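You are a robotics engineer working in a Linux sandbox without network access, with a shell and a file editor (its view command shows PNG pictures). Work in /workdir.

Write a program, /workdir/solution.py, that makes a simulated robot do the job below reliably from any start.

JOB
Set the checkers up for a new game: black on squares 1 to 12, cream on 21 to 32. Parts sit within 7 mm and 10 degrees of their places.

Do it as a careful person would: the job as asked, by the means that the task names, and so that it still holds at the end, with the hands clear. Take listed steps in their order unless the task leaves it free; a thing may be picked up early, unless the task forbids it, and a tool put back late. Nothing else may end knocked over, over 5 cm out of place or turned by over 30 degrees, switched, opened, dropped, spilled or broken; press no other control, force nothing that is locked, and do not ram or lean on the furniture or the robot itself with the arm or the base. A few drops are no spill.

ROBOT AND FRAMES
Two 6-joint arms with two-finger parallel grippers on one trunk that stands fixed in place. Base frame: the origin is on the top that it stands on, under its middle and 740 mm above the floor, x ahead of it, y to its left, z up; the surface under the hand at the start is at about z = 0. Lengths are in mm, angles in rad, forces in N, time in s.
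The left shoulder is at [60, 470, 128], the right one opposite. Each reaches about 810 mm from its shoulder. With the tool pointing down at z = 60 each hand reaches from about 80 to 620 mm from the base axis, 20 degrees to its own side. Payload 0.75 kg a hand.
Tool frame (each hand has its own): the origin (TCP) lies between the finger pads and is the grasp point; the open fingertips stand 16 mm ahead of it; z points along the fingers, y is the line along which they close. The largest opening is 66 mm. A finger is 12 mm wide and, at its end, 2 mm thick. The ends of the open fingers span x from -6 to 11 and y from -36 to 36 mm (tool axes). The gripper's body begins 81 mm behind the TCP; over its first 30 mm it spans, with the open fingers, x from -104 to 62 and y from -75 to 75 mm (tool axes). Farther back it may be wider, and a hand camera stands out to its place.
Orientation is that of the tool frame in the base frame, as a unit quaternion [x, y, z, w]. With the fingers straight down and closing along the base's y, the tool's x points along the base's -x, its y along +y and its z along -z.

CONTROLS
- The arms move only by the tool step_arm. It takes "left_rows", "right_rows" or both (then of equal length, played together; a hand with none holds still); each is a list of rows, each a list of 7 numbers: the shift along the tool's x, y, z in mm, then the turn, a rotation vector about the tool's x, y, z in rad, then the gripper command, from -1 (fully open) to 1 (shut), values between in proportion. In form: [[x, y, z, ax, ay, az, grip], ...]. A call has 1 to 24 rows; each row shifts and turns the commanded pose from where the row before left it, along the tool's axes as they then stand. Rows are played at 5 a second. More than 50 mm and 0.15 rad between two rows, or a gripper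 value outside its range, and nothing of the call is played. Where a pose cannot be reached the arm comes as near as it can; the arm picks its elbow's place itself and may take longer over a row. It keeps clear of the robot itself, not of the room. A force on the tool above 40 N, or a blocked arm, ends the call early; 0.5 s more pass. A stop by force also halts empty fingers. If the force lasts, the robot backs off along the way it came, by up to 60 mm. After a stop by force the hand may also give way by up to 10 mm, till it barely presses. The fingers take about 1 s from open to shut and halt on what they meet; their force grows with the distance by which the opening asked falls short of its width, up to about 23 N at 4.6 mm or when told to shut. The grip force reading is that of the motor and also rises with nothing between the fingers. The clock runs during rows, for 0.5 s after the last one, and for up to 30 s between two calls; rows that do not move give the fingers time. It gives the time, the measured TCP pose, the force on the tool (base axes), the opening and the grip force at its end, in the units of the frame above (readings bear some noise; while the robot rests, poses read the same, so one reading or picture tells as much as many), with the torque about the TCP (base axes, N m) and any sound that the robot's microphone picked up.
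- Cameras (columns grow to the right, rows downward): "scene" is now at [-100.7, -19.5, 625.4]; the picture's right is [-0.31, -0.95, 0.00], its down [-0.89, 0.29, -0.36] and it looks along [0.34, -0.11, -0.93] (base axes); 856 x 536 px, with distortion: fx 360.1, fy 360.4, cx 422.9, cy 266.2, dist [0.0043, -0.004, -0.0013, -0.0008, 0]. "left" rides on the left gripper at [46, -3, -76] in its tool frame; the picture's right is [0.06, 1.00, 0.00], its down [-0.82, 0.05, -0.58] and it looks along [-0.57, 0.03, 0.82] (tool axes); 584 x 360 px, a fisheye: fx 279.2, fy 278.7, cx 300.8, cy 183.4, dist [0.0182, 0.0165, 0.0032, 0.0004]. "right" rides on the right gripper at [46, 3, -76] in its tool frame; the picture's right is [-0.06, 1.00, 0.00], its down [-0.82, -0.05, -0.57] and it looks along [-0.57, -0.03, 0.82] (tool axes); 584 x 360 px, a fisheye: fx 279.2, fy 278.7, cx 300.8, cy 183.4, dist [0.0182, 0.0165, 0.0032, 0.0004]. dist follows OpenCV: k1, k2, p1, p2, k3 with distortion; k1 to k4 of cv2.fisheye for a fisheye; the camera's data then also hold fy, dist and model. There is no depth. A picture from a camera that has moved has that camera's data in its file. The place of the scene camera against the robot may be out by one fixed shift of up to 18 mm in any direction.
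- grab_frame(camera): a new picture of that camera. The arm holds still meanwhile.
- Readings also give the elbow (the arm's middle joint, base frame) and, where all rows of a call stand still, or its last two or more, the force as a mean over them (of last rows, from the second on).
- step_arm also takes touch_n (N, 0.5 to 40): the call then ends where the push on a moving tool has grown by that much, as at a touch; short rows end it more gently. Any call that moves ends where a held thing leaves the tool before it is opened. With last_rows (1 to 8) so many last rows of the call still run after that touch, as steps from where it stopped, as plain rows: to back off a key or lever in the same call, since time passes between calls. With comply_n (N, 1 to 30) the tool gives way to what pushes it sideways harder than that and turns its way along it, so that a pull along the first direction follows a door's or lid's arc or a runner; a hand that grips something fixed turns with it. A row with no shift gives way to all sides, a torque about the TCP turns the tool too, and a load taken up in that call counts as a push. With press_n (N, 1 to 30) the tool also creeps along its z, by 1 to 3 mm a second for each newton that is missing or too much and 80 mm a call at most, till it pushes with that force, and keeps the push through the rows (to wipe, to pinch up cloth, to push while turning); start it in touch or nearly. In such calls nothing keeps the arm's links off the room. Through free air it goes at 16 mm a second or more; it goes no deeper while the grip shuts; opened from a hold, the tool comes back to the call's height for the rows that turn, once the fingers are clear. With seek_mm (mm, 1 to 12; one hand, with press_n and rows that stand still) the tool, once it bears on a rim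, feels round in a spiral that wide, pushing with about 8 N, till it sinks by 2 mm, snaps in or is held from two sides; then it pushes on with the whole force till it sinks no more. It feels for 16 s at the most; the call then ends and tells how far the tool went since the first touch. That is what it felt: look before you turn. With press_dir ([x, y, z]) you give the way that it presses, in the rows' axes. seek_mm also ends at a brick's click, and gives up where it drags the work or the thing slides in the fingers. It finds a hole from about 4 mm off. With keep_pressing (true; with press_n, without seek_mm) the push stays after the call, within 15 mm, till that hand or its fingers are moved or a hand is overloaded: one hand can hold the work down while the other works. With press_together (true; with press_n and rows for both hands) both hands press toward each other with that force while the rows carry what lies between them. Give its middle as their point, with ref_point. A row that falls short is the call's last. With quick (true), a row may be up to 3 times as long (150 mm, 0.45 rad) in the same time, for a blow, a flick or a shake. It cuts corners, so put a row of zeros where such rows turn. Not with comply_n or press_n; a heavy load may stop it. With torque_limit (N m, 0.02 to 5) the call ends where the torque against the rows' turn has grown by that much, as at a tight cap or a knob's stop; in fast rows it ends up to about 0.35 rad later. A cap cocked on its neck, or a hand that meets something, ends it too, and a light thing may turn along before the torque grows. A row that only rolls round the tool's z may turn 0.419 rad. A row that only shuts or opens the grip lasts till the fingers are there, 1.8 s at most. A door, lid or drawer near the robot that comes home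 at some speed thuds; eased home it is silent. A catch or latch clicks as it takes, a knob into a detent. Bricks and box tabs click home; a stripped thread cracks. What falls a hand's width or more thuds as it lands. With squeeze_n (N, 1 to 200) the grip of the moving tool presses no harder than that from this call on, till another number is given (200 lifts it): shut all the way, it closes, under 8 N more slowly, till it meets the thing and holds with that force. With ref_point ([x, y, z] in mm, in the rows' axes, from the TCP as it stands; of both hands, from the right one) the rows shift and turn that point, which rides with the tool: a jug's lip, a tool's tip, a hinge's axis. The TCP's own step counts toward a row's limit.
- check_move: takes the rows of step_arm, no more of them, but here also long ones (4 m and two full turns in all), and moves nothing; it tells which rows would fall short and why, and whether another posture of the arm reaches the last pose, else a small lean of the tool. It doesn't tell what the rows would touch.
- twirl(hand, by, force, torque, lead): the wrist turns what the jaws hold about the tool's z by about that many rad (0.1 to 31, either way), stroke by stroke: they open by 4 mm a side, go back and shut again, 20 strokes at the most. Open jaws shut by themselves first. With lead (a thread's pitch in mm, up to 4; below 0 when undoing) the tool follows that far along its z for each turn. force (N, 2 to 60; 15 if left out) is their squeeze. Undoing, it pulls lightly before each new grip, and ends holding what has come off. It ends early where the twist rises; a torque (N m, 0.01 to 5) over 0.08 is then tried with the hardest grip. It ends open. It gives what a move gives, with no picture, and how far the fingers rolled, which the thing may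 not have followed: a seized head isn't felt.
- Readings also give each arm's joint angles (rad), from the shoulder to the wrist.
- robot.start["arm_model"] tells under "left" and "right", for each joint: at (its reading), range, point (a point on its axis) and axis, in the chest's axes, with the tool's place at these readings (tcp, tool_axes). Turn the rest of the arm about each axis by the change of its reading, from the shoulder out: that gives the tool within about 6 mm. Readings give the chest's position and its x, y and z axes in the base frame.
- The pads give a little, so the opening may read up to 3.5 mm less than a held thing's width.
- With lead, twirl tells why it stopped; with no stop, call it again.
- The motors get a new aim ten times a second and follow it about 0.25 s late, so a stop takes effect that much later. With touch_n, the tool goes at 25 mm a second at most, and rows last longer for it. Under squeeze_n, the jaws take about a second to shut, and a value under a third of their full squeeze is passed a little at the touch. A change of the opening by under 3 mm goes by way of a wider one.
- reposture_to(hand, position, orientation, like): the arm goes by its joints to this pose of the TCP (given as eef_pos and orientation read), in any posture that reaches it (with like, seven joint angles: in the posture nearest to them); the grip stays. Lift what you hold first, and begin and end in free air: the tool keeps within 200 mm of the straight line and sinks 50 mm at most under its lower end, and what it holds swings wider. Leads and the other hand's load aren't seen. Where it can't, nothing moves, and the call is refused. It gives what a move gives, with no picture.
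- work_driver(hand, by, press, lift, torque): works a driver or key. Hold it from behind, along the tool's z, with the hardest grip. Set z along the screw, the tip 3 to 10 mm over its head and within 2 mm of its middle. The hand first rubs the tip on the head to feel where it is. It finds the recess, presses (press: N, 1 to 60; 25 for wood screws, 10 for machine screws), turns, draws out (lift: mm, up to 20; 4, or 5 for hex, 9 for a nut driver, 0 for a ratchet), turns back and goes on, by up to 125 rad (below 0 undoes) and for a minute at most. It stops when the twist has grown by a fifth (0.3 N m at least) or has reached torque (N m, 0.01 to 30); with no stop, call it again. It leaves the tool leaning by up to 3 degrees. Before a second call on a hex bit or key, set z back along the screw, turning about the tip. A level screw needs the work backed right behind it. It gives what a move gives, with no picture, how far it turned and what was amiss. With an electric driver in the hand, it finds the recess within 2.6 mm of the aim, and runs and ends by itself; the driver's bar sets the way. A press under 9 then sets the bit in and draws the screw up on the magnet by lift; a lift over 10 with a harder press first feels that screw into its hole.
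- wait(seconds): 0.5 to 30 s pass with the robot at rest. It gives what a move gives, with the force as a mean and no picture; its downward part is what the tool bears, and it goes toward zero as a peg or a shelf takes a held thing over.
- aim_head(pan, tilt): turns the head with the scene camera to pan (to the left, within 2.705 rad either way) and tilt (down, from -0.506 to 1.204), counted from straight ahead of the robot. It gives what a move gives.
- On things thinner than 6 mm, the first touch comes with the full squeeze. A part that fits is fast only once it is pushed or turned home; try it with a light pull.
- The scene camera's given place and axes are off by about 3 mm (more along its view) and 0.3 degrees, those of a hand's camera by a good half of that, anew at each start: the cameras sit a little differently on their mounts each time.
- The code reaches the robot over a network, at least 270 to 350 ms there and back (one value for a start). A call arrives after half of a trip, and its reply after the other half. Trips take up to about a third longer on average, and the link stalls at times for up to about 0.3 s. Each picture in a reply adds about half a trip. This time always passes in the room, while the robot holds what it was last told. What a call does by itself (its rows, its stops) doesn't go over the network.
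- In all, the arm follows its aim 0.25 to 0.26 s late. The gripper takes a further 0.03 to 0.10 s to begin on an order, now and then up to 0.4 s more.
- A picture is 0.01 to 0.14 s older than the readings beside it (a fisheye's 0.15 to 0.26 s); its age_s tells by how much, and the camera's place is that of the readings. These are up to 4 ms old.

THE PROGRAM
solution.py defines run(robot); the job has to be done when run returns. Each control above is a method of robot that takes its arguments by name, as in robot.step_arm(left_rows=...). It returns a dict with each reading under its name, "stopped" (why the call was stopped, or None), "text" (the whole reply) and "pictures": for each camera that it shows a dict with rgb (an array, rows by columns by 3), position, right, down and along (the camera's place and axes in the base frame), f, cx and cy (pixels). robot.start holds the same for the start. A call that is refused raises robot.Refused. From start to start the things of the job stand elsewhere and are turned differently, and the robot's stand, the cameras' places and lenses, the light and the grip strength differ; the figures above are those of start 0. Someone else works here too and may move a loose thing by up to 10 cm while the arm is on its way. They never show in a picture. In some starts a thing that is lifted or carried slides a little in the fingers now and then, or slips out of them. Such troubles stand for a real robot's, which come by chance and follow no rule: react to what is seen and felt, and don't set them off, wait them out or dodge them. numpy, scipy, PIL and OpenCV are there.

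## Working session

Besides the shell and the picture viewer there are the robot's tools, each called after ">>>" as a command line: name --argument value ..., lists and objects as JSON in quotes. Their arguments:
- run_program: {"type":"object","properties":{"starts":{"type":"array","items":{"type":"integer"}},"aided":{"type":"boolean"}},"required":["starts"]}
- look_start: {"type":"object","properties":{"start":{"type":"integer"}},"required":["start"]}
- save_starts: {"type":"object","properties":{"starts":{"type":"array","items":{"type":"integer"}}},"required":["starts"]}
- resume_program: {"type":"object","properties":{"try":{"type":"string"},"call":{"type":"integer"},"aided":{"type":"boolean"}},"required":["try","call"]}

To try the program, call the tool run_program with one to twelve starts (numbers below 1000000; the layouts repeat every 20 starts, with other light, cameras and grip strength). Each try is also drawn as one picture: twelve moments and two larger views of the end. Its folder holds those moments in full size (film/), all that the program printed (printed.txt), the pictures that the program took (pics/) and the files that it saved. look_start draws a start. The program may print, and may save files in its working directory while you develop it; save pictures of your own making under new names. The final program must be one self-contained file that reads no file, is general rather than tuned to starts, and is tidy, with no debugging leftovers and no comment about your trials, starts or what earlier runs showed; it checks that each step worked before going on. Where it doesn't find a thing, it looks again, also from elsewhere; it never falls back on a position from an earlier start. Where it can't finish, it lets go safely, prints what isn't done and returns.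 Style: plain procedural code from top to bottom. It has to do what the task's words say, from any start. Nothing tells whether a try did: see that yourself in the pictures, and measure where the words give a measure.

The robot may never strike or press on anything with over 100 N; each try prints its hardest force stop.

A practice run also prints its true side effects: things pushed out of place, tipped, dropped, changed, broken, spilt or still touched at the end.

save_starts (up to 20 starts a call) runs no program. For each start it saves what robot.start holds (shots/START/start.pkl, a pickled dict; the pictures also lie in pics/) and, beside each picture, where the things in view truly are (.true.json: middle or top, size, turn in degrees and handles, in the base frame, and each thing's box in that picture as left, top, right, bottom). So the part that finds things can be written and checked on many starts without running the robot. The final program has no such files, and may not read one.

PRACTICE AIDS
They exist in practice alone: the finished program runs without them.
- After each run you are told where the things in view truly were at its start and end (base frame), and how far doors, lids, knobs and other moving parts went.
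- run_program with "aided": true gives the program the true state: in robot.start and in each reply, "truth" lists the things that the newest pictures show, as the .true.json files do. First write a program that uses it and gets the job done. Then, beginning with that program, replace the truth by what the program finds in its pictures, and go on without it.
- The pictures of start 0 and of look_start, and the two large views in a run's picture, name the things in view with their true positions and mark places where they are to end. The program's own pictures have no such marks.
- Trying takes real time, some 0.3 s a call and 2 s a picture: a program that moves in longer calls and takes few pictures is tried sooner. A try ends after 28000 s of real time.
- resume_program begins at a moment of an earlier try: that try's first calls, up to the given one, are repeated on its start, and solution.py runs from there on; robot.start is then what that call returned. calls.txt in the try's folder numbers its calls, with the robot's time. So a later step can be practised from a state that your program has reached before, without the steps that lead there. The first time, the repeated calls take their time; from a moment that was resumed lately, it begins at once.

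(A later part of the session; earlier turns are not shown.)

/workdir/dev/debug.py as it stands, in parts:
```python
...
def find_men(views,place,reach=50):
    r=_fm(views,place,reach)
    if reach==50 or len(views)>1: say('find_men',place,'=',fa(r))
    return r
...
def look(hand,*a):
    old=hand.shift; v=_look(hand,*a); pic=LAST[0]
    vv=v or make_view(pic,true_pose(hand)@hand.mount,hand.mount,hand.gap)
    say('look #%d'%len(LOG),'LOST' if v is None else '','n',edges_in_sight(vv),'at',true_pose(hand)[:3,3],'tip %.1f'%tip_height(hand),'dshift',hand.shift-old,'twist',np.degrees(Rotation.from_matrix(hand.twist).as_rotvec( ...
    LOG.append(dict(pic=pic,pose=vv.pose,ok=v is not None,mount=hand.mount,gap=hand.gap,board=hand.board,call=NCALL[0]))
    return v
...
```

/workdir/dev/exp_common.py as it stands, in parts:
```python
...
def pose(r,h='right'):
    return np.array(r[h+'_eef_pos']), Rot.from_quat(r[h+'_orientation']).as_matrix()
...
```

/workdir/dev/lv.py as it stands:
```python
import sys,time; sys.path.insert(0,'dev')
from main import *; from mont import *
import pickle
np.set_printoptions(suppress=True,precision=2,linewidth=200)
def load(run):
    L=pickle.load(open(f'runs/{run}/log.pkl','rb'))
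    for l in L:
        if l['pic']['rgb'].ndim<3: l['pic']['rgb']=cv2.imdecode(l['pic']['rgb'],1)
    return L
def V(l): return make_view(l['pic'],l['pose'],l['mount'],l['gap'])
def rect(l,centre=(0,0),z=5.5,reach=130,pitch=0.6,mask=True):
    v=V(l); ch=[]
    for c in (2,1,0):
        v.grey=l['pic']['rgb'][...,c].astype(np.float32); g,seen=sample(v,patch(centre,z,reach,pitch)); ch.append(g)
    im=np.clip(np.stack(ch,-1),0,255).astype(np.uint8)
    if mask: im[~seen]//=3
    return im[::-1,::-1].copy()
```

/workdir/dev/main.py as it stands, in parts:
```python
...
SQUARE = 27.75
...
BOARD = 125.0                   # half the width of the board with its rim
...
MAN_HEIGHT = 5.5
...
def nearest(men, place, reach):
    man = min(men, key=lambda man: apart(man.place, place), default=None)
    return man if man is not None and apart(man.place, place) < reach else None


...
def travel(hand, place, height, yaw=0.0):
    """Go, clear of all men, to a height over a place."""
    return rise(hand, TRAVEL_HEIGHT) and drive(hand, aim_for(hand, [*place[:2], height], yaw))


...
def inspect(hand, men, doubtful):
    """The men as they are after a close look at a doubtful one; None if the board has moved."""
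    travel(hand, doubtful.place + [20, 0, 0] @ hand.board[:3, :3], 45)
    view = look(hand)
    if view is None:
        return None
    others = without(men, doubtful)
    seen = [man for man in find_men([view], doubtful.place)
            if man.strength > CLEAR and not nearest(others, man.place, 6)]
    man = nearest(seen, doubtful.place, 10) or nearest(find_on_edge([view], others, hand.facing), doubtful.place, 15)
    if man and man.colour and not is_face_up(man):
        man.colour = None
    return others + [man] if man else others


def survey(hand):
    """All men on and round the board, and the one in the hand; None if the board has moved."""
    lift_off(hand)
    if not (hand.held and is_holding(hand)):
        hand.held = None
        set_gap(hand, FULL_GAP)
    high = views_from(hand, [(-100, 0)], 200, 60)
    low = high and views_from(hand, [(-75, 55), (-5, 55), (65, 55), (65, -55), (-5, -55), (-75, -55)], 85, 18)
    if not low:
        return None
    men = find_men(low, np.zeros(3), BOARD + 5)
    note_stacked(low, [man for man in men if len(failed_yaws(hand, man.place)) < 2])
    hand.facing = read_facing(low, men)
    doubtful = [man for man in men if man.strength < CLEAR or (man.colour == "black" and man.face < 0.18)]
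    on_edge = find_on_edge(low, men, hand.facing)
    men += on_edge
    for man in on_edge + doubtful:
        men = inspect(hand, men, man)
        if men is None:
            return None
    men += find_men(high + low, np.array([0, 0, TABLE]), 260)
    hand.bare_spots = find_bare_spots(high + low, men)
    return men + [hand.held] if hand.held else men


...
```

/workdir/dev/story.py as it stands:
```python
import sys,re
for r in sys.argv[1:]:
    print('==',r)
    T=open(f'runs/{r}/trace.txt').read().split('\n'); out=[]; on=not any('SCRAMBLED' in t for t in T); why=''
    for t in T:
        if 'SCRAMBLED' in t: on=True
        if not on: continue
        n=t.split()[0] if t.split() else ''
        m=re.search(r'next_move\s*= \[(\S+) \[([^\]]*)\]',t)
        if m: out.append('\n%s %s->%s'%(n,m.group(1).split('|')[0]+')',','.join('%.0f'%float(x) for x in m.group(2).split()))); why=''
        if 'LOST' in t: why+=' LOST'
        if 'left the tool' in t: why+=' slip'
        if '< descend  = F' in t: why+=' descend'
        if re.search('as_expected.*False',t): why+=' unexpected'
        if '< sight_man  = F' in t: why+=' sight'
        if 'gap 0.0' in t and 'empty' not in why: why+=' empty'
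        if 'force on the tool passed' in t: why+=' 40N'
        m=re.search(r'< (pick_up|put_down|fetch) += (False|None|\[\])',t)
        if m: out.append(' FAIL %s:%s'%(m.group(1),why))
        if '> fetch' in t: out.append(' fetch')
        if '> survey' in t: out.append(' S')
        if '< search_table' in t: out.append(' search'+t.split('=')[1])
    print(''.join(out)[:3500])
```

```bash
cd /workdir; python dev/story.py 033_start115 031_start104 031_start109 031_start113 031_start116 | cut -c1-160; echo; awk '/> pick_up/{n++} n==1' runs/031_start104/trace.txt | cut -c1-200 | grep -v drive | head -24;  grep -n -B6 "sight_man  = False" runs/031_start109/trace.txt runs/031_start113/trace.txt | grep -E "find_men|> sight|look" | cut -c1-260
```

```text
== 033_start115
 S
34 c(-13.6,16.9,0)->-42,42,0
65 b(12.9,41.1,0)->42,14,0
95 b(15.8,-66.6,0)->42,-97,0 FAIL put_down: slip descend S
144 b(15.2,99.8,0)->42,69,0 FAIL put_down: slip descend S
194 c(-11.1,72.3,0)->-69,69,0
224 b(13.1,-13.6,0)->69,-69,0
255 c(42.8,-38.6,0)->-69,-42,0
285 b(-41.0,-66.8,0)->42,-42,0
316 b(47.1,72.9,0)->42,69,0
346 c(49.8,-158.4,-18)->-42,-69,0 S
369 c(50.8,-161.3,-18)->-42,-69,0 S S S
== 031_start104
 S
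31 b(95.0,17.0,6)->97,14,0 FAIL pick_up: empty S
68 c(-13.8,16.6,0)->-42,42,0
99 b(12.8,41.0,0)->42,14,0
130 b(16.0,-66.8,0)->42,-97,0
159 b(15.1,99.4,0)->42,69,0
191 c(-11.4,71.9,0)->-69,69,0
221 b(12.9,-13.8,0)->69,-69,0
252 c(42.7,-38.8,0)->-69,-42,0
282 b(-41.1,-67.2,0)->42,-42,0
312 c(21.4,-146.5,-18)->-42,-69,0 S
337 c(-131.1,157.8,-18)->-42,-69,0 S
== 031_start109
 S
31 c(-13.6,16.9,0)->-42,42,0 FAIL put_down: sight S
84 c(-42.2,51.0,0)->-69,69,0
114 b(12.9,41.1,0)->42,14,0
147 b(15.2,99.3,0)->42,69,0
179 b(15.9,-66.6,0)->42,-97,0
209 b(12.9,-13.8,0)->69,-69,0
241 c(42.9,-38.7,0)->-69,-42,0
271 b(-41.2,-66.9,0)->42,-42,0
300 c(-11.2,72.2,0)->-42,-69,0
331 c(85.9,-148.9,-18)->-42,42,0 S
356 b(98.0,-30.5,0)->97,-42,0 FAIL pick_up: sight S
382 c(86.4,-148.1,-18)->-42,42,0 S
== 031_start113
 S
31 c(-13.8,17.0,0)->-42,42,0 FAIL put_down: sight S
85 b(12.9,41.1,0)->42,14,0
116 b(15.9,-66.6,0)->42,-97,0
147 b(15.1,99.8,0)->42,69,0
179 c(-11.4,72.2,0)->-69,69,0
210 b(12.9,-13.6,0)->69,-69,0
240 c(42.6,-38.6,0)->-69,-42,0
270 b(-41.1,-67.1,0)->42,-42,0
299 c(-41.2,33.7,0)->-42,-69,0
329 c(98.2,-165.3,-18)->-42,42,0 S
352 c(93.9,-164.3,-18)->-42,42,0 S
== 031_start116
 S
33 c(-13.9,16.8,0)->-42,42,0
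64 b(12.8,40.8,0)->42,14,0
95 b(15.9,-66.9,0)->42,-97,0
128 b(15.2,99.6,0)->42,69,0
162 c(-11.5,72.0,0)->-69,69,0
195 b(12.7,-13.6,0)->69,-69,0
227 c(42.7,-38.9,0)->-69,-42,0
257 b(-41.2,-67.4,0)->42,-42,0
285 c(111.0,-138.4,-18)->-42,-69,0 S S
336 c(98.7,-159.5,-18)->-42,-69,0 S

 31 > pick_up  b(95.0,17.0,6|0.64,0.57)
 32    choose_yaw  [95.  17.   5.5] = 0.00
 33   > sight_man  b(95.0,17.0,6|0.64,0.57)
 34     look #7  n 100 at [93.6 15.6 30.8] tip 30.6 dshift [-1.4  1.9  0.2] twist [-0.9  2.4 -0.4]
 34     find_men [95.  17.   5.5] = [b(68.4,-9.3,6|0.75,0.63) b(94.9,16.2,6|0.68,0.51) b(68.4,42.4,6|0.67,0.29)]
 34      as_expected [b(68.4,-9.3,6|0.75,0.63) b(94.9,16.2,6|0.68,0.51) b(68.4,42.4,6|0.67,0.29)] [94.9 16.2  5.5] = True
 34   < sight_man  = True
 34   > descend  [94.9 16.2  5.5] 14.00 0.00
 37   < descend  = True
 37   > sight_man  b(94.9,16.2,6|0.64,0.51)
 38     look #8  n 94 at [95.1 15.4 14.4] tip 14.3 dshift [ 0.1 -0.2  0. ] twist [-0.9  2.4 -0.4]
 38     find_men [94.9 16.2  5.5] = [b(68.3,-9.0,6|0.72,0.58) b(94.6,16.4,6|0.65,0.51) b(68.5,42.8,6|0.61,0.32)]
 38      as_expected [b(68.3,-9.0,6|0.72,0.58) b(94.6,16.4,6|0.65,0.51) b(68.5,42.8,6|0.61,0.32)] [94.6 16.4  5.5] = True
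 38   < sight_man  = True
 38   > descend  [94.6 16.4  5.5] 8.30 0.00
 41   < descend  = True
 44 < pick_up  = False
 44 > survey 
 50   look #9  n 322 at [-96.1  -4.  192.6] tip 191.3 dshift [ 2.8 -2.6  0.1] twist [-1.5  2.1  0.1]
 53   look #10  n 261 at [-73.6  52.6  86.2] tip 85.8 dshift [0.4 0.4 0.2] twist [-1.7  2.  -0.3]
 56   look #11  n 222 at [-5.8 50.6 82.4] tip 82.1 dshift [-1.3  1.2 -0.3] twist [-1.5  2.4 -0.3]
 59   look #12  n 153 at [64.4 52.5 81.5] tip 81.5 dshift [-1.1  0.8  0.2] twist [-1.1  2.5 -0.2]
 62   look #13  n 141 at [ 62.6 -52.5  79.6] tip 79.3 dshift [-2.1  1.4 -0.2] twist [-0.7  2.2 -0.4]
 65   look #14  n 202 at [ -1.1 -55.4  81.8] tip 81.3 dshift [ 1.4 -1.4 -0.6] twist [-0.9  2.5 -0.4]
runs/031_start109/trace.txt-81- 60   > sight_man  c(-41.6,41.6,0|0.77,0.42)
runs/031_start109/trace.txt-82- 61     look #11  n 184 at [-44.6  50.3  20.7] tip 20.3 dshift [-0.1  7.7  0. ] twist [-0.6 -1.6  0.6]
runs/031_start109/trace.txt-83- 61     find_men [-41.6  41.6   0. ] = [c(-70.1,17.2,0|0.81,0.55) c(-42.2,50.9,0|0.77,0.46) b(8.5,41.9,0|0.30,0.15)]
runs/031_start109/trace.txt-629-358   > sight_man  b(98.0,-30.5,0|0.66,0.44)
runs/031_start109/trace.txt-630-359     look #67  n 91 at [ 99.2 -39.7  29.3] tip 28.6 dshift [-0.6 -7.2 -0.4] twist [-1.3 -1.3 -0.1]
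runs/031_start109/trace.txt-631-359     find_men [ 98.  -30.5   0. ] = [b(68.3,-68.2,0|0.79,0.55) b(96.6,-39.1,0|0.69,0.40) b(69.7,-11.5,0|0.61,0.26) b(96.2,15.0,0|0.31,0.19)]
runs/031_start113/trace.txt-82- 61   > sight_man  c(-41.6,41.6,0|0.79,0.45)
runs/031_start113/trace.txt-83- 62     look #11  n 186 at [-43.8  33.4  22.4] tip 21.7 dshift [ 0.1 -7.8 -0.1] twist [-1.8 -0.8  3.8]
runs/031_start113/trace.txt-84- 62     find_men [-41.6  41.6   0. ] = [c(-41.8,33.6,0|0.79,0.52) c(-70.2,16.9,0|0.78,0.50) b(8.3,41.3,0|0.33,0.15)]
```

```bash
cd /workdir; awk '$1>=326 && $1<=384' runs/031_start109/trace.txt | grep -v " drive " | cut -c1-900 | grep -E "look|find_men|survey|next_move|inspect" | cut -c1-700; echo; awk '$1>=285 && $1<=312' runs/031_start116/trace.txt | grep -v " drive " | grep -E "look|survey|next_move|inspect|on_edge" | cut -c1-200
```

```text
331     look #58  n 177 at [-40.2 -65.7  24.9] tip 23.7 dshift [0.1 0.1 0.1] twist [-0.8 -1.5  0.1]
331     find_men [-41.6 -69.4   0. ] = [c(-70.2,-93.7,0|0.80,0.54) c(-42.2,-70.4,0|0.76,0.49) c(-69.7,-42.0,0|0.73,0.43)]
331  next_move  = [c(85.9,-148.9,-18|0.63,0.50) [-41.6  41.6   0. ]]
331 > survey 
336   look #59  n 330 at [-93.6   1.  195.9] tip 195.5 dshift [3.3 2.6 0.5] twist [-0.5 -1.9 -1. ]
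339   look #60  n 260 at [-71.   54.3  84.7] tip 84.3 dshift [ 1.1 -0.  -0.5] twist [-0.5 -1.7 -0.4]
342   look #61  n 217 at [-3.1 49.1 81.9] tip 81.2 dshift [ 0.2 -3.4 -0.2] twist [-0.9 -1.5 -0.5]
345   look #62  n 154 at [62.6 48.4 83.6] tip 83.0 dshift [-0.7 -2.9  0.1] twist [-1.1 -1.6 -0.5]
348   look #63  n 139 at [ 61.4 -57.   78.3] tip 77.3 dshift [-3.9 -1.2  0.6] twist [-1.4 -1.7 -0.4]
351   look #64  n 198 at [ -0.3 -53.3  81.3] tip 80.9 dshift [ 1.4  2.4 -0.6] twist [-1.  -1.6 -0.4]
354   look #65  n 253 at [-73.5 -50.9  81.7] tip 81.3 dshift [-0.   3.7  0.4] twist [-0.8 -1.7 -0.3]
354   find_men [0. 0. 0.] = [c(-95.8,44.5,0|0.81,0.50) c(-41.8,-70.2,0|0.80,0.50) c(-97.5,-66.3,0|0.79,0.49) c(-70.3,-93.6,0|0.78,0.49) c(-70.2,16.9,0|0.76,0.47) c(-96.2,99.9,0|0.75,0.45) c(-69.9,-41.7,0|0.75,0.46) c(-39.9,99.7,0|0.75,0.45) c(-41.3,-10.9,0|0.74,0.46) c(-96.3,-11.0,0|0.74,0.43) b(40.8,-96.8,0|0.72,0.56) c(-69.6,68.5,0|0.72,0.44) b(67.8,-68.9,0|0.70,0.55) b(42.2,15.4,0|0.69,0.45) b(41.9,-40.8,0|0.66,0.46) b(68.6,43.6,0|0.64,0.50) b(41.3,70.2,0|0.60,0.30) b(96.4,-93.9,0|0.60,0.53) b(96.6,16.7,0|0.57,0.51) b(69.0,-10.8,0|0.54,0.34) b(68.9,99.6,0|0.53,0.30) b(96.9,71.2,0|0.46,0.23) b(96.5,-39.7,0|0.46,0.14)]
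354   > inspect  b(96.5,-39.7,0|0.46,0.14)
356     look #66  n 58 at [116.4 -40.4  44.1] tip 43.8 dshift [0. 0. 0.] twist [-0.8 -1.7 -0.3]
356     find_men [ 96.5 -39.7   0. ] = [b(98.0,-30.5,0|0.66,0.44) b(97.9,-84.6,0|0.55,0.46)]
356   < inspect  = [c(-95.8,44.5,0|0.81,0.50) c(-41.8,-70.2,0|0.80,0.50) c(-97.5,-66.3,0|0.79,0.49) c(-70.3,-93.6,0|0.78,0.49) c(-70.2,16.9,0|0.76,0.47) c(-96.2,99.9,0|0.75,0.45) c(-69.9,-41.7,0|0.75,0.46) c(-39.9,99.7,0|0.75,0.45) c(-41.3,-10.9,0|0.74,0.46) c(-96.3,-11.0,0|0.74,0.43) b(40.8,-96.8,0|0.72,0.56) c(-69.6,68.5,0|0.72,0.44) b(67.8,-68.9,0|0.70,0.55) b(42.2,15.4,0|0.69,0.45) b(41.9,-40.8,0|0.66,0.46) b(68.6,43.6,0|0.64,0.50) b(41.3,70.2,0|0.60,0.30) b(96.4,-93.9,0|0.60,0.53) b(96.6,16.7,0|0.57,0.51) b(69.0,-10.8,0|0.54,0.34) b(68.9,99.6,0|0.53,0.30) b(96.9,71.2,0|0.46,0.23) b(98.0,-30.5,0|0.66,0.44)]
356   find_men [  0.   0. -18.] = [c(86.4,-147.9,-18|0.67,0.50) b(-134.7,123.3,-18|0.38,0.08)]
356 < survey  = [c(-95.8,44.5,0|0.81,0.50) c(-41.8,-70.2,0|0.80,0.50) c(-97.5,-66.3,0|0.79,0.49) c(-70.3,-93.6,0|0.78,0.49) c(-70.2,16.9,0|0.76,0.47) c(-96.2,99.9,0|0.75,0.45) c(-69.9,-41.7,0|0.75,0.46) c(-39.9,99.7,0|0.75,0.45) c(-41.3,-10.9,0|0.74,0.46) c(-96.3,-11.0,0|0.74,0.43) b(40.8,-96.8,0|0.72,0.56) c(-69.6,68.5,0|0.72,0.44) b(67.8,-68.9,0|0.70,0.55) b(42.2,15.4,0|0.69,0.45) b(41.9,-40.8,0|0.66,0.46) b(68.6,43.6,0|0.64,0.50) b(41.3,70.2,0|0.60,0.30) b(96.4,-93.9,0|0.60,0.53) b(96.6,16.7,0|0.57,0.51) b(69.0,-10.8,0|0.54,0.34) b(68.9,99.6,0|0.53,0.30) b(96.9,71.2,0|0.46,0.23) b(98.0,-30.5,0|0.66,0.44) c(86.4,-147.9,-18|0.67,0.50) b(-134.7,123.3,-18|0.38,0.08)]
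356  next_move  = [b(98.0,-30.5,0|0.66,0.44) [ 97.1 -41.6   0. ]]
359     look #67  n 91 at [ 99.2 -39.7  29.3] tip 28.6 dshift [-0.6 -7.2 -0.4] twist [-1.3 -1.3 -0.1]
359     find_men [ 98.  -30.5   0. ] = [b(68.3,-68.2,0|0.79,0.55) b(96.6,-39.1,0|0.69,0.40) b(69.7,-11.5,0|0.61,0.26) b(96.2,15.0,0|0.31,0.19)]
359 > survey 
364   look #68  n 329 at [-97.2   8.4 192.2] tip 191.4 dshift [2.5 8.8 0.6] twist [-0.5 -1.9 -1. ]
367   look #69  n 260 at [-71.2  54.6  84.6] tip 84.1 dshift [ 1.4 -0.5 -0.3] twist [-0.6 -1.7 -0.4]
370   look #70  n 217 at [-2.8 50.2 80.9] tip 80.3 dshift [-0.3 -3.2 -0.3] twist [-0.9 -1.6 -0.4]
373   look #71  n 151 at [66.6 50.9 82.3] tip 81.8 dshift [-0.5 -3.3  0.2] twist [-1.  -1.6 -0.6]
376   look #72  n 139 at [ 62.8 -56.7  81.9] tip 80.9 dshift [-3.9 -0.8  0.7] twist [-1.4 -1.7 -0.4]
379   look #73  n 200 at [ -0.8 -52.8  79.6] tip 79.0 dshift [ 1.1  2.6 -0.8] twist [-1.  -1.6 -0.4]
382   look #74  n 253 at [-72.7 -52.7  79.8] tip 79.4 dshift [0.4 3.5 0.4] twist [-0.7 -1.7 -0.3]
382   find_men [0. 0. 0.] = [c(-97.5,-66.3,0|0.81,0.51) c(-95.7,44.7,0|0.81,0.48) c(-41.8,-70.3,0|0.80,0.51) c(-70.2,-93.9,0|0.79,0.52) c(-70.0,16.9,0|0.76,0.47) c(-96.3,-11.1,0|0.75,0.47) c(-96.2,100.1,0|0.75,0.46) c(-39.9,100.0,0|0.74,0.42) c(-41.4,-10.9,0|0.72,0.45) c(-69.9,-41.7,0|0.72,0.43) c(-69.5,68.7,0|0.71,0.41) b(67.9,-69.2,0|0.71,0.56) b(42.0,15.4,0|0.70,0.45) b(40.6,-96.8,0|0.70,0.53) b(68.9,43.8,0|0.66,0.46) b(41.8,-40.9,0|0.65,0.42) b(96.4,-94.0,0|0.59,0.40) b(41.7,70.3,0|0.59,0.34) b(96.7,17.0,0|0.56,0.48) b(69.2,-11.0,0|0.52,0.27) b(69.1,100.0,0|0.50,0.28) b(96.5,-39.7,0|0.46,0.24) b(96.6,71.4,0|0.43,0.24)]
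382   find_men [  0.   0. -18.] = [c(86.4,-148.1,-18|0.67,0.57) b(-135.1,123.7,-18|0.47,-0.11)]
382 < survey  = [c(-97.5,-66.3,0|0.81,0.51) c(-95.7,44.7,0|0.81,0.48) c(-41.8,-70.3,0|0.80,0.51) c(-70.2,-93.9,0|0.79,0.52) c(-70.0,16.9,0|0.76,0.47) c(-96.3,-11.1,0|0.75,0.47) c(-96.2,100.1,0|0.75,0.46) c(-39.9,100.0,0|0.74,0.42) c(-41.4,-10.9,0|0.72,0.45) c(-69.9,-41.7,0|0.72,0.43) c(-69.5,68.7,0|0.71,0.41) b(67.9,-69.2,0|0.71,0.56) b(42.0,15.4,0|0.70,0.45) b(40.6,-96.8,0|0.70,0.53) b(68.9,43.8,0|0.66,0.46) b(41.8,-40.9,0|0.65,0.42) b(96.4,-94.0,0|0.59,0.40) b(41.7,70.3,0|0.59,0.34) b(96.7,17.0,0|0.56,0.48) b(69.2,-11.0,0|0.52,0.27) b(69.1,100.0,0|0.50,0.28) b(96.5,-39.7,0|0.46,0.24) b(96.6,71.4,0|0.43,0.24) c(86.4,-148.1,-18|0.67,0.57) b(-135.1,123.7,-18|0.47,-0.11)]
382  next_move  = [c(86.4,-148.1,-18|0.67,0.57) [-41.6  41.6   0. ]]

285     look #47  n 122 at [ 41.1 -40.6  21.6] tip 21.3 dshift [0.  0.6 0. ] twist [ 1.4 -0.  -6.4]
285  next_move  = [c(111.0,-138.4,-18|0.29,0.14) [-41.6 -69.4   0. ]]
285 > survey 
290   look #48  n 329 at [-94.8  17.6 189.8] tip 188.8 dshift [ 4.9 17.1  0.5] twist [ 1.7  1.  -5.7]
293   look #49  n 263 at [-68.7  52.6  84. ] tip 83.5 dshift [ 4.4 -2.3  0.2] twist [ 1.3  1.  -6.3]
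296   look #50  n 217 at [-5.  44.4 82.6] tip 82.1 dshift [-0.3 -7.5 -0.5] twist [ 1.3  0.5 -6.1]
299   look #51  n 150 at [66.2 44.2 84. ] tip 83.5 dshift [ 1.2 -8.9  0.1] twist [ 1.4  0.4 -5.9]
302   look #52  n 143 at [ 55.1 -54.7  77. ] tip 76.4 dshift [-11.8   0.3  -0.5] twist [ 1.5 -0.  -6.1]
305   look #53  n 207 at [ -3.4 -48.2  78.3] tip 77.7 dshift [ 0.5  6.9 -0.7] twist [ 1.8  0.2 -6.2]
308   look #54  n 258 at [-74.1 -45.8  81.1] tip 80.3 dshift [-1.7  9.3  0.7] twist [ 1.4  0.3 -6.3]
308    find_on_edge 1 = []
308   > inspect  b(96.4,-39.7,0|0.39,0.13)
310     look #55 LOST n 60 at [114.7 -41.   46. ] tip 45.6 dshift [0. 0. 0.] twist [ 1.4  0.3 -6.3]
310   < inspect  = None
310 < survey  = None
```

```bash
cd /workdir; cat > dev/t32.py <<'EOF'
exec(open('dev/lv.py').read())
import glob,re
Z=[]
for d in sorted(glob.glob('runs/031*')+glob.glob('runs/027*')):
    L=load(d[5:]); T=open(d+'/trace.txt').read().split('\n')
    starts=[int(re.search(r'look #(\d+)',t).group(1)) for t in T if 'look #' in t and float(re.search(r'tip (-?[\d.]+)',t).group(1))>170]
    for s in starts[:1]+starts[-1:]:
        views=[V(l) for l in L[s+1:s+7]]
        men=find_men(views,np.zeros(3),BOARD+5)
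        sightings=[(v.pose[:3,3],find_men([v],np.zeros(3),BOARD+5)) for v in views]
        for man in men:
            terms,shown=[],[]
            for camera,seen in sightings:
                slope=(man.place-camera)[:2]/(camera[2]-MAN_HEIGHT); found=nearest(seen,man.place,8)
                if found and np.hypot(*slope)<1:
                    terms+=[[1,0,slope[0]],[0,1,slope[1]]]; shown+=[*found.place[:2]]
            if len(terms)>=4:
                A=np.array(terms); x=np.linalg.lstsq(A,shown,rcond=None)[0]
                Z.append((x[2],len(terms)//2,np.sqrt(np.linalg.inv(A.T@A)[2,2]),*man.place[:2],man.colour=='cream'))
Z=np.array(Z); print(len(Z),np.percentile(Z[:,0],[0,1,10,50,90,99,100]))
print(Z[np.argsort(-Z[:,0])[:10]])
for n in range(2,7):
    s=Z[:,1]==n
    if s.any(): print(n,s.sum(),Z[s,0].mean().round(2),Z[s,0].std().round(2),Z[s,0].max().round(2),np.percentile(Z[s,2],[50,100]))
EOF
time python dev/t32.py
```

```text
828 [-7.17 -5.   -2.2  -0.98 -0.23  0.49  3.71]
[[  3.71   2.     3.44  96.73  16.58   0.  ]
 [  2.69   2.     3.75  95.9  -39.54   0.  ]
 [  1.8    2.     3.76  96.39 -94.13   0.  ]
 [  0.9    2.     3.48  96.24  71.38   0.  ]
 [  0.68   4.     1.16  44.1   70.02   0.  ]
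 [  0.66   3.     1.55  68.97  99.55   0.  ]
 [  0.63   3.     1.62  96.7   16.86   0.  ]
 [  0.59   4.     1.16  42.02  68.85   0.  ]
 [  0.52   4.     1.15  15.4   99.31   0.  ]
 [  0.41   2.     3.54  96.72  16.8    0.  ]]
2 319 -1.23 1.32 3.71 [2.25 3.89]
3 326 -1.02 0.63 0.66 [1.61 1.74]
4 172 -1.12 0.81 0.68 [1.18 1.4 ]
5 11 -2.01 0.73 -0.32 [1.03 1.05]
real	2m37.538s
user	2m35.903s
sys	0m3.094s
```

```bash
cd /workdir; python - <<'EOF'
s=open('dev/main.py').read()
def rep(a,b,n=1):
    global s
    assert s.count(a)==n,(a,s.count(a))
    s=s.replace(a,b)
rep('''    """The men as they are after a close look at a doubtful one; None if the board has moved."""
    travel(hand, doubtful.place + [20, 0, 0] @ hand.board[:3, :3], 45)
    view = look(hand)
    if view is None:
        return None
''','''    """The men as they are after a close look at a doubtful one."""
    beyond = doubtful.place + [20, 0, 0] @ hand.board[:3, :3]
    view = travel(hand, np.clip(beyond, -3.5 * SQUARE, 3.5 * SQUARE), 45) and look(hand)
    if not view:
        return men
''')
rep('''        men = inspect(hand, men, man)
        if men is None:
            return None
''','''        men = inspect(hand, men, man)
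''')
open('dev/main.py','w').write(s)
EOF
cat dev/main.py dev/debug.py > solution.py; grep -h -A3 "> inspect" runs/03[123]*/trace.txt runs/027*/trace.txt | grep -E "> inspect|look|find_men" | cut -c1-150 | head -40
```

```text
335   > inspect  b(69.4,99.5,0|0.45,0.15)
337     look #63  n 113 at [ 88.  101.4  45.3] tip 45.0 dshift [-1.   1.5  1.4] twist [-1.   2.5  0. ]
337     find_men [69.4 99.5  0. ] = [b(96.7,72.2,0|0.77,0.58) b(69.7,99.5,0|0.76,0.52) b(43.4,69.5,0|0.62,0.53)]
 31   > inspect  b(97.7,71.2,0|0.40,0.18)
 33     look #7  n 71 at [117.   68.3  41.1] tip 40.3 dshift [-1.8 -0.7 -0.6] twist [-1.  -3.4  2.1]
 33     find_men [97.7 71.2  0. ] = [b(96.9,71.5,0|0.66,0.38)]
354   > inspect  b(96.5,-39.7,0|0.46,0.14)
356     look #66  n 58 at [116.4 -40.4  44.1] tip 43.8 dshift [0. 0. 0.] twist [-0.8 -1.7 -0.3]
356     find_men [ 96.5 -39.7   0. ] = [b(98.0,-30.5,0|0.66,0.44) b(97.9,-84.6,0|0.55,0.46)]
304   > inspect  b(96.5,-39.9,0|0.44,0.18)
306     look #54  n 59 at [115.5 -41.5  46.7] tip 46.4 dshift [0. 0. 0.] twist [-0.6  0.6 -2.8]
306     find_men [ 96.5 -39.9   0. ] = [b(97.5,-37.5,0|0.71,0.43) b(72.5,-67.2,0|0.53,0.34) b(97.1,-90.0,0|0.31,0.26)]
 31   > inspect  b(14.9,99.8,0|0.44,0.12)
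 33     look #7  n 147 at [35.1 98.7 43.5] tip 43.1 dshift [-0.3  0.2  0.5] twist [1.3 0.7 1.2]
 33     find_men [14.9 99.8  0. ] = [b(15.2,99.6,0|0.73,0.49)]
308   > inspect  b(96.4,-39.7,0|0.39,0.13)
310     look #55 LOST n 60 at [114.7 -41.   46. ] tip 45.6 dshift [0. 0. 0.] twist [ 1.4  0.3 -6.3]
 31   > inspect  b(15.1,99.8,0|0.45,0.15)
 33     look #7  n 148 at [35.1 99.4 43.7] tip 43.1 dshift [-0.5  0.3  0.9] twist [1.3 0.7 1.2]
 33     find_men [15.1 99.8  0. ] = [b(15.4,99.6,0|0.75,0.50) b(65.3,99.7,0|0.26,0.16)]
367   > inspect  b(68.7,100.0,0|0.46,0.16)
369     look #68  n 115 at [ 84.9 103.   47.2] tip 47.0 dshift [-2.1  3.2  0.9] twist [1.6 0.7 2.3]
369     find_men [ 68.7 100.    0. ] = [b(42.3,68.9,0|0.76,0.65) b(69.5,99.6,0|0.74,0.52) b(96.7,72.2,0|0.74,0.61)]
 31   > inspect  b(68.8,100.0,0|0.49,0.18)
 33     look #7  n 114 at [86.3 95.  42.4] tip 42.3 dshift [-1.6  0.4  0. ] twist [-1.3  3.7  1.6]
 33     find_men [ 68.8 100.    0. ] = [b(69.6,99.7,0|0.66,0.34) b(96.7,72.2,0|0.64,0.47)]
 33   > inspect  b(97.2,-39.6,0|0.44,0.17)
 35     look #8  n 63 at [113.6 -39.7  35.1] tip 34.7 dshift [-1.4  2.2 -1.9] twist [-0.8  4.1  1.4]
 35     find_men [ 97.2 -39.6   0. ] = [b(96.9,-39.2,0|0.71,0.47)]
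387   > inspect  b(96.5,-39.7,0|0.46,0.17)
389     look #75  n 66 at [111.4 -43.9  45.1] tip 44.7 dshift [-0.7 -2.   0.1] twist [-0.3 -1.4 -1.1]
389     find_men [ 96.5 -39.7   0. ] = [b(71.9,-68.8,0|0.83,0.57) b(96.8,-39.4,0|0.73,0.45) b(70.5,-11.4,0|0.45,0.43)]
192   > inspect  b(96.5,-39.5,0|0.46,0.16)
194     look #39  n 61 at [113.6 -42.5  45.2] tip 44.9 dshift [-0.1 -3.3  0. ] twist [-0.3  1.  -3.2]
194     find_men [ 96.5 -39.5   0. ] = [b(96.8,-39.1,0|0.66,0.40) b(96.8,10.8,0|0.24,0.18)]
169   > inspect  X(94.8,-41.5,0|0.00,0.00)
171     look #31  n 70 at [110.7 -40.9  43.6] tip 43.5 dshift [-2. -0. -0.] twist [-0.7  2.7 -1.1]
171     find_men [ 94.8 -41.5   0. ] = [b(96.6,-39.4,0|0.59,0.34) b(70.5,-10.7,0|0.50,0.34) b(96.6,-91.7,0|0.32,0.31)]
171   > inspect  b(97.3,71.5,0|0.46,0.15)
173     look #32  n 71 at [117.4  71.2  45.2] tip 45.2 dshift [ 3.1 -1.5  0.5] twist [-1.   2.5 -1. ]
```

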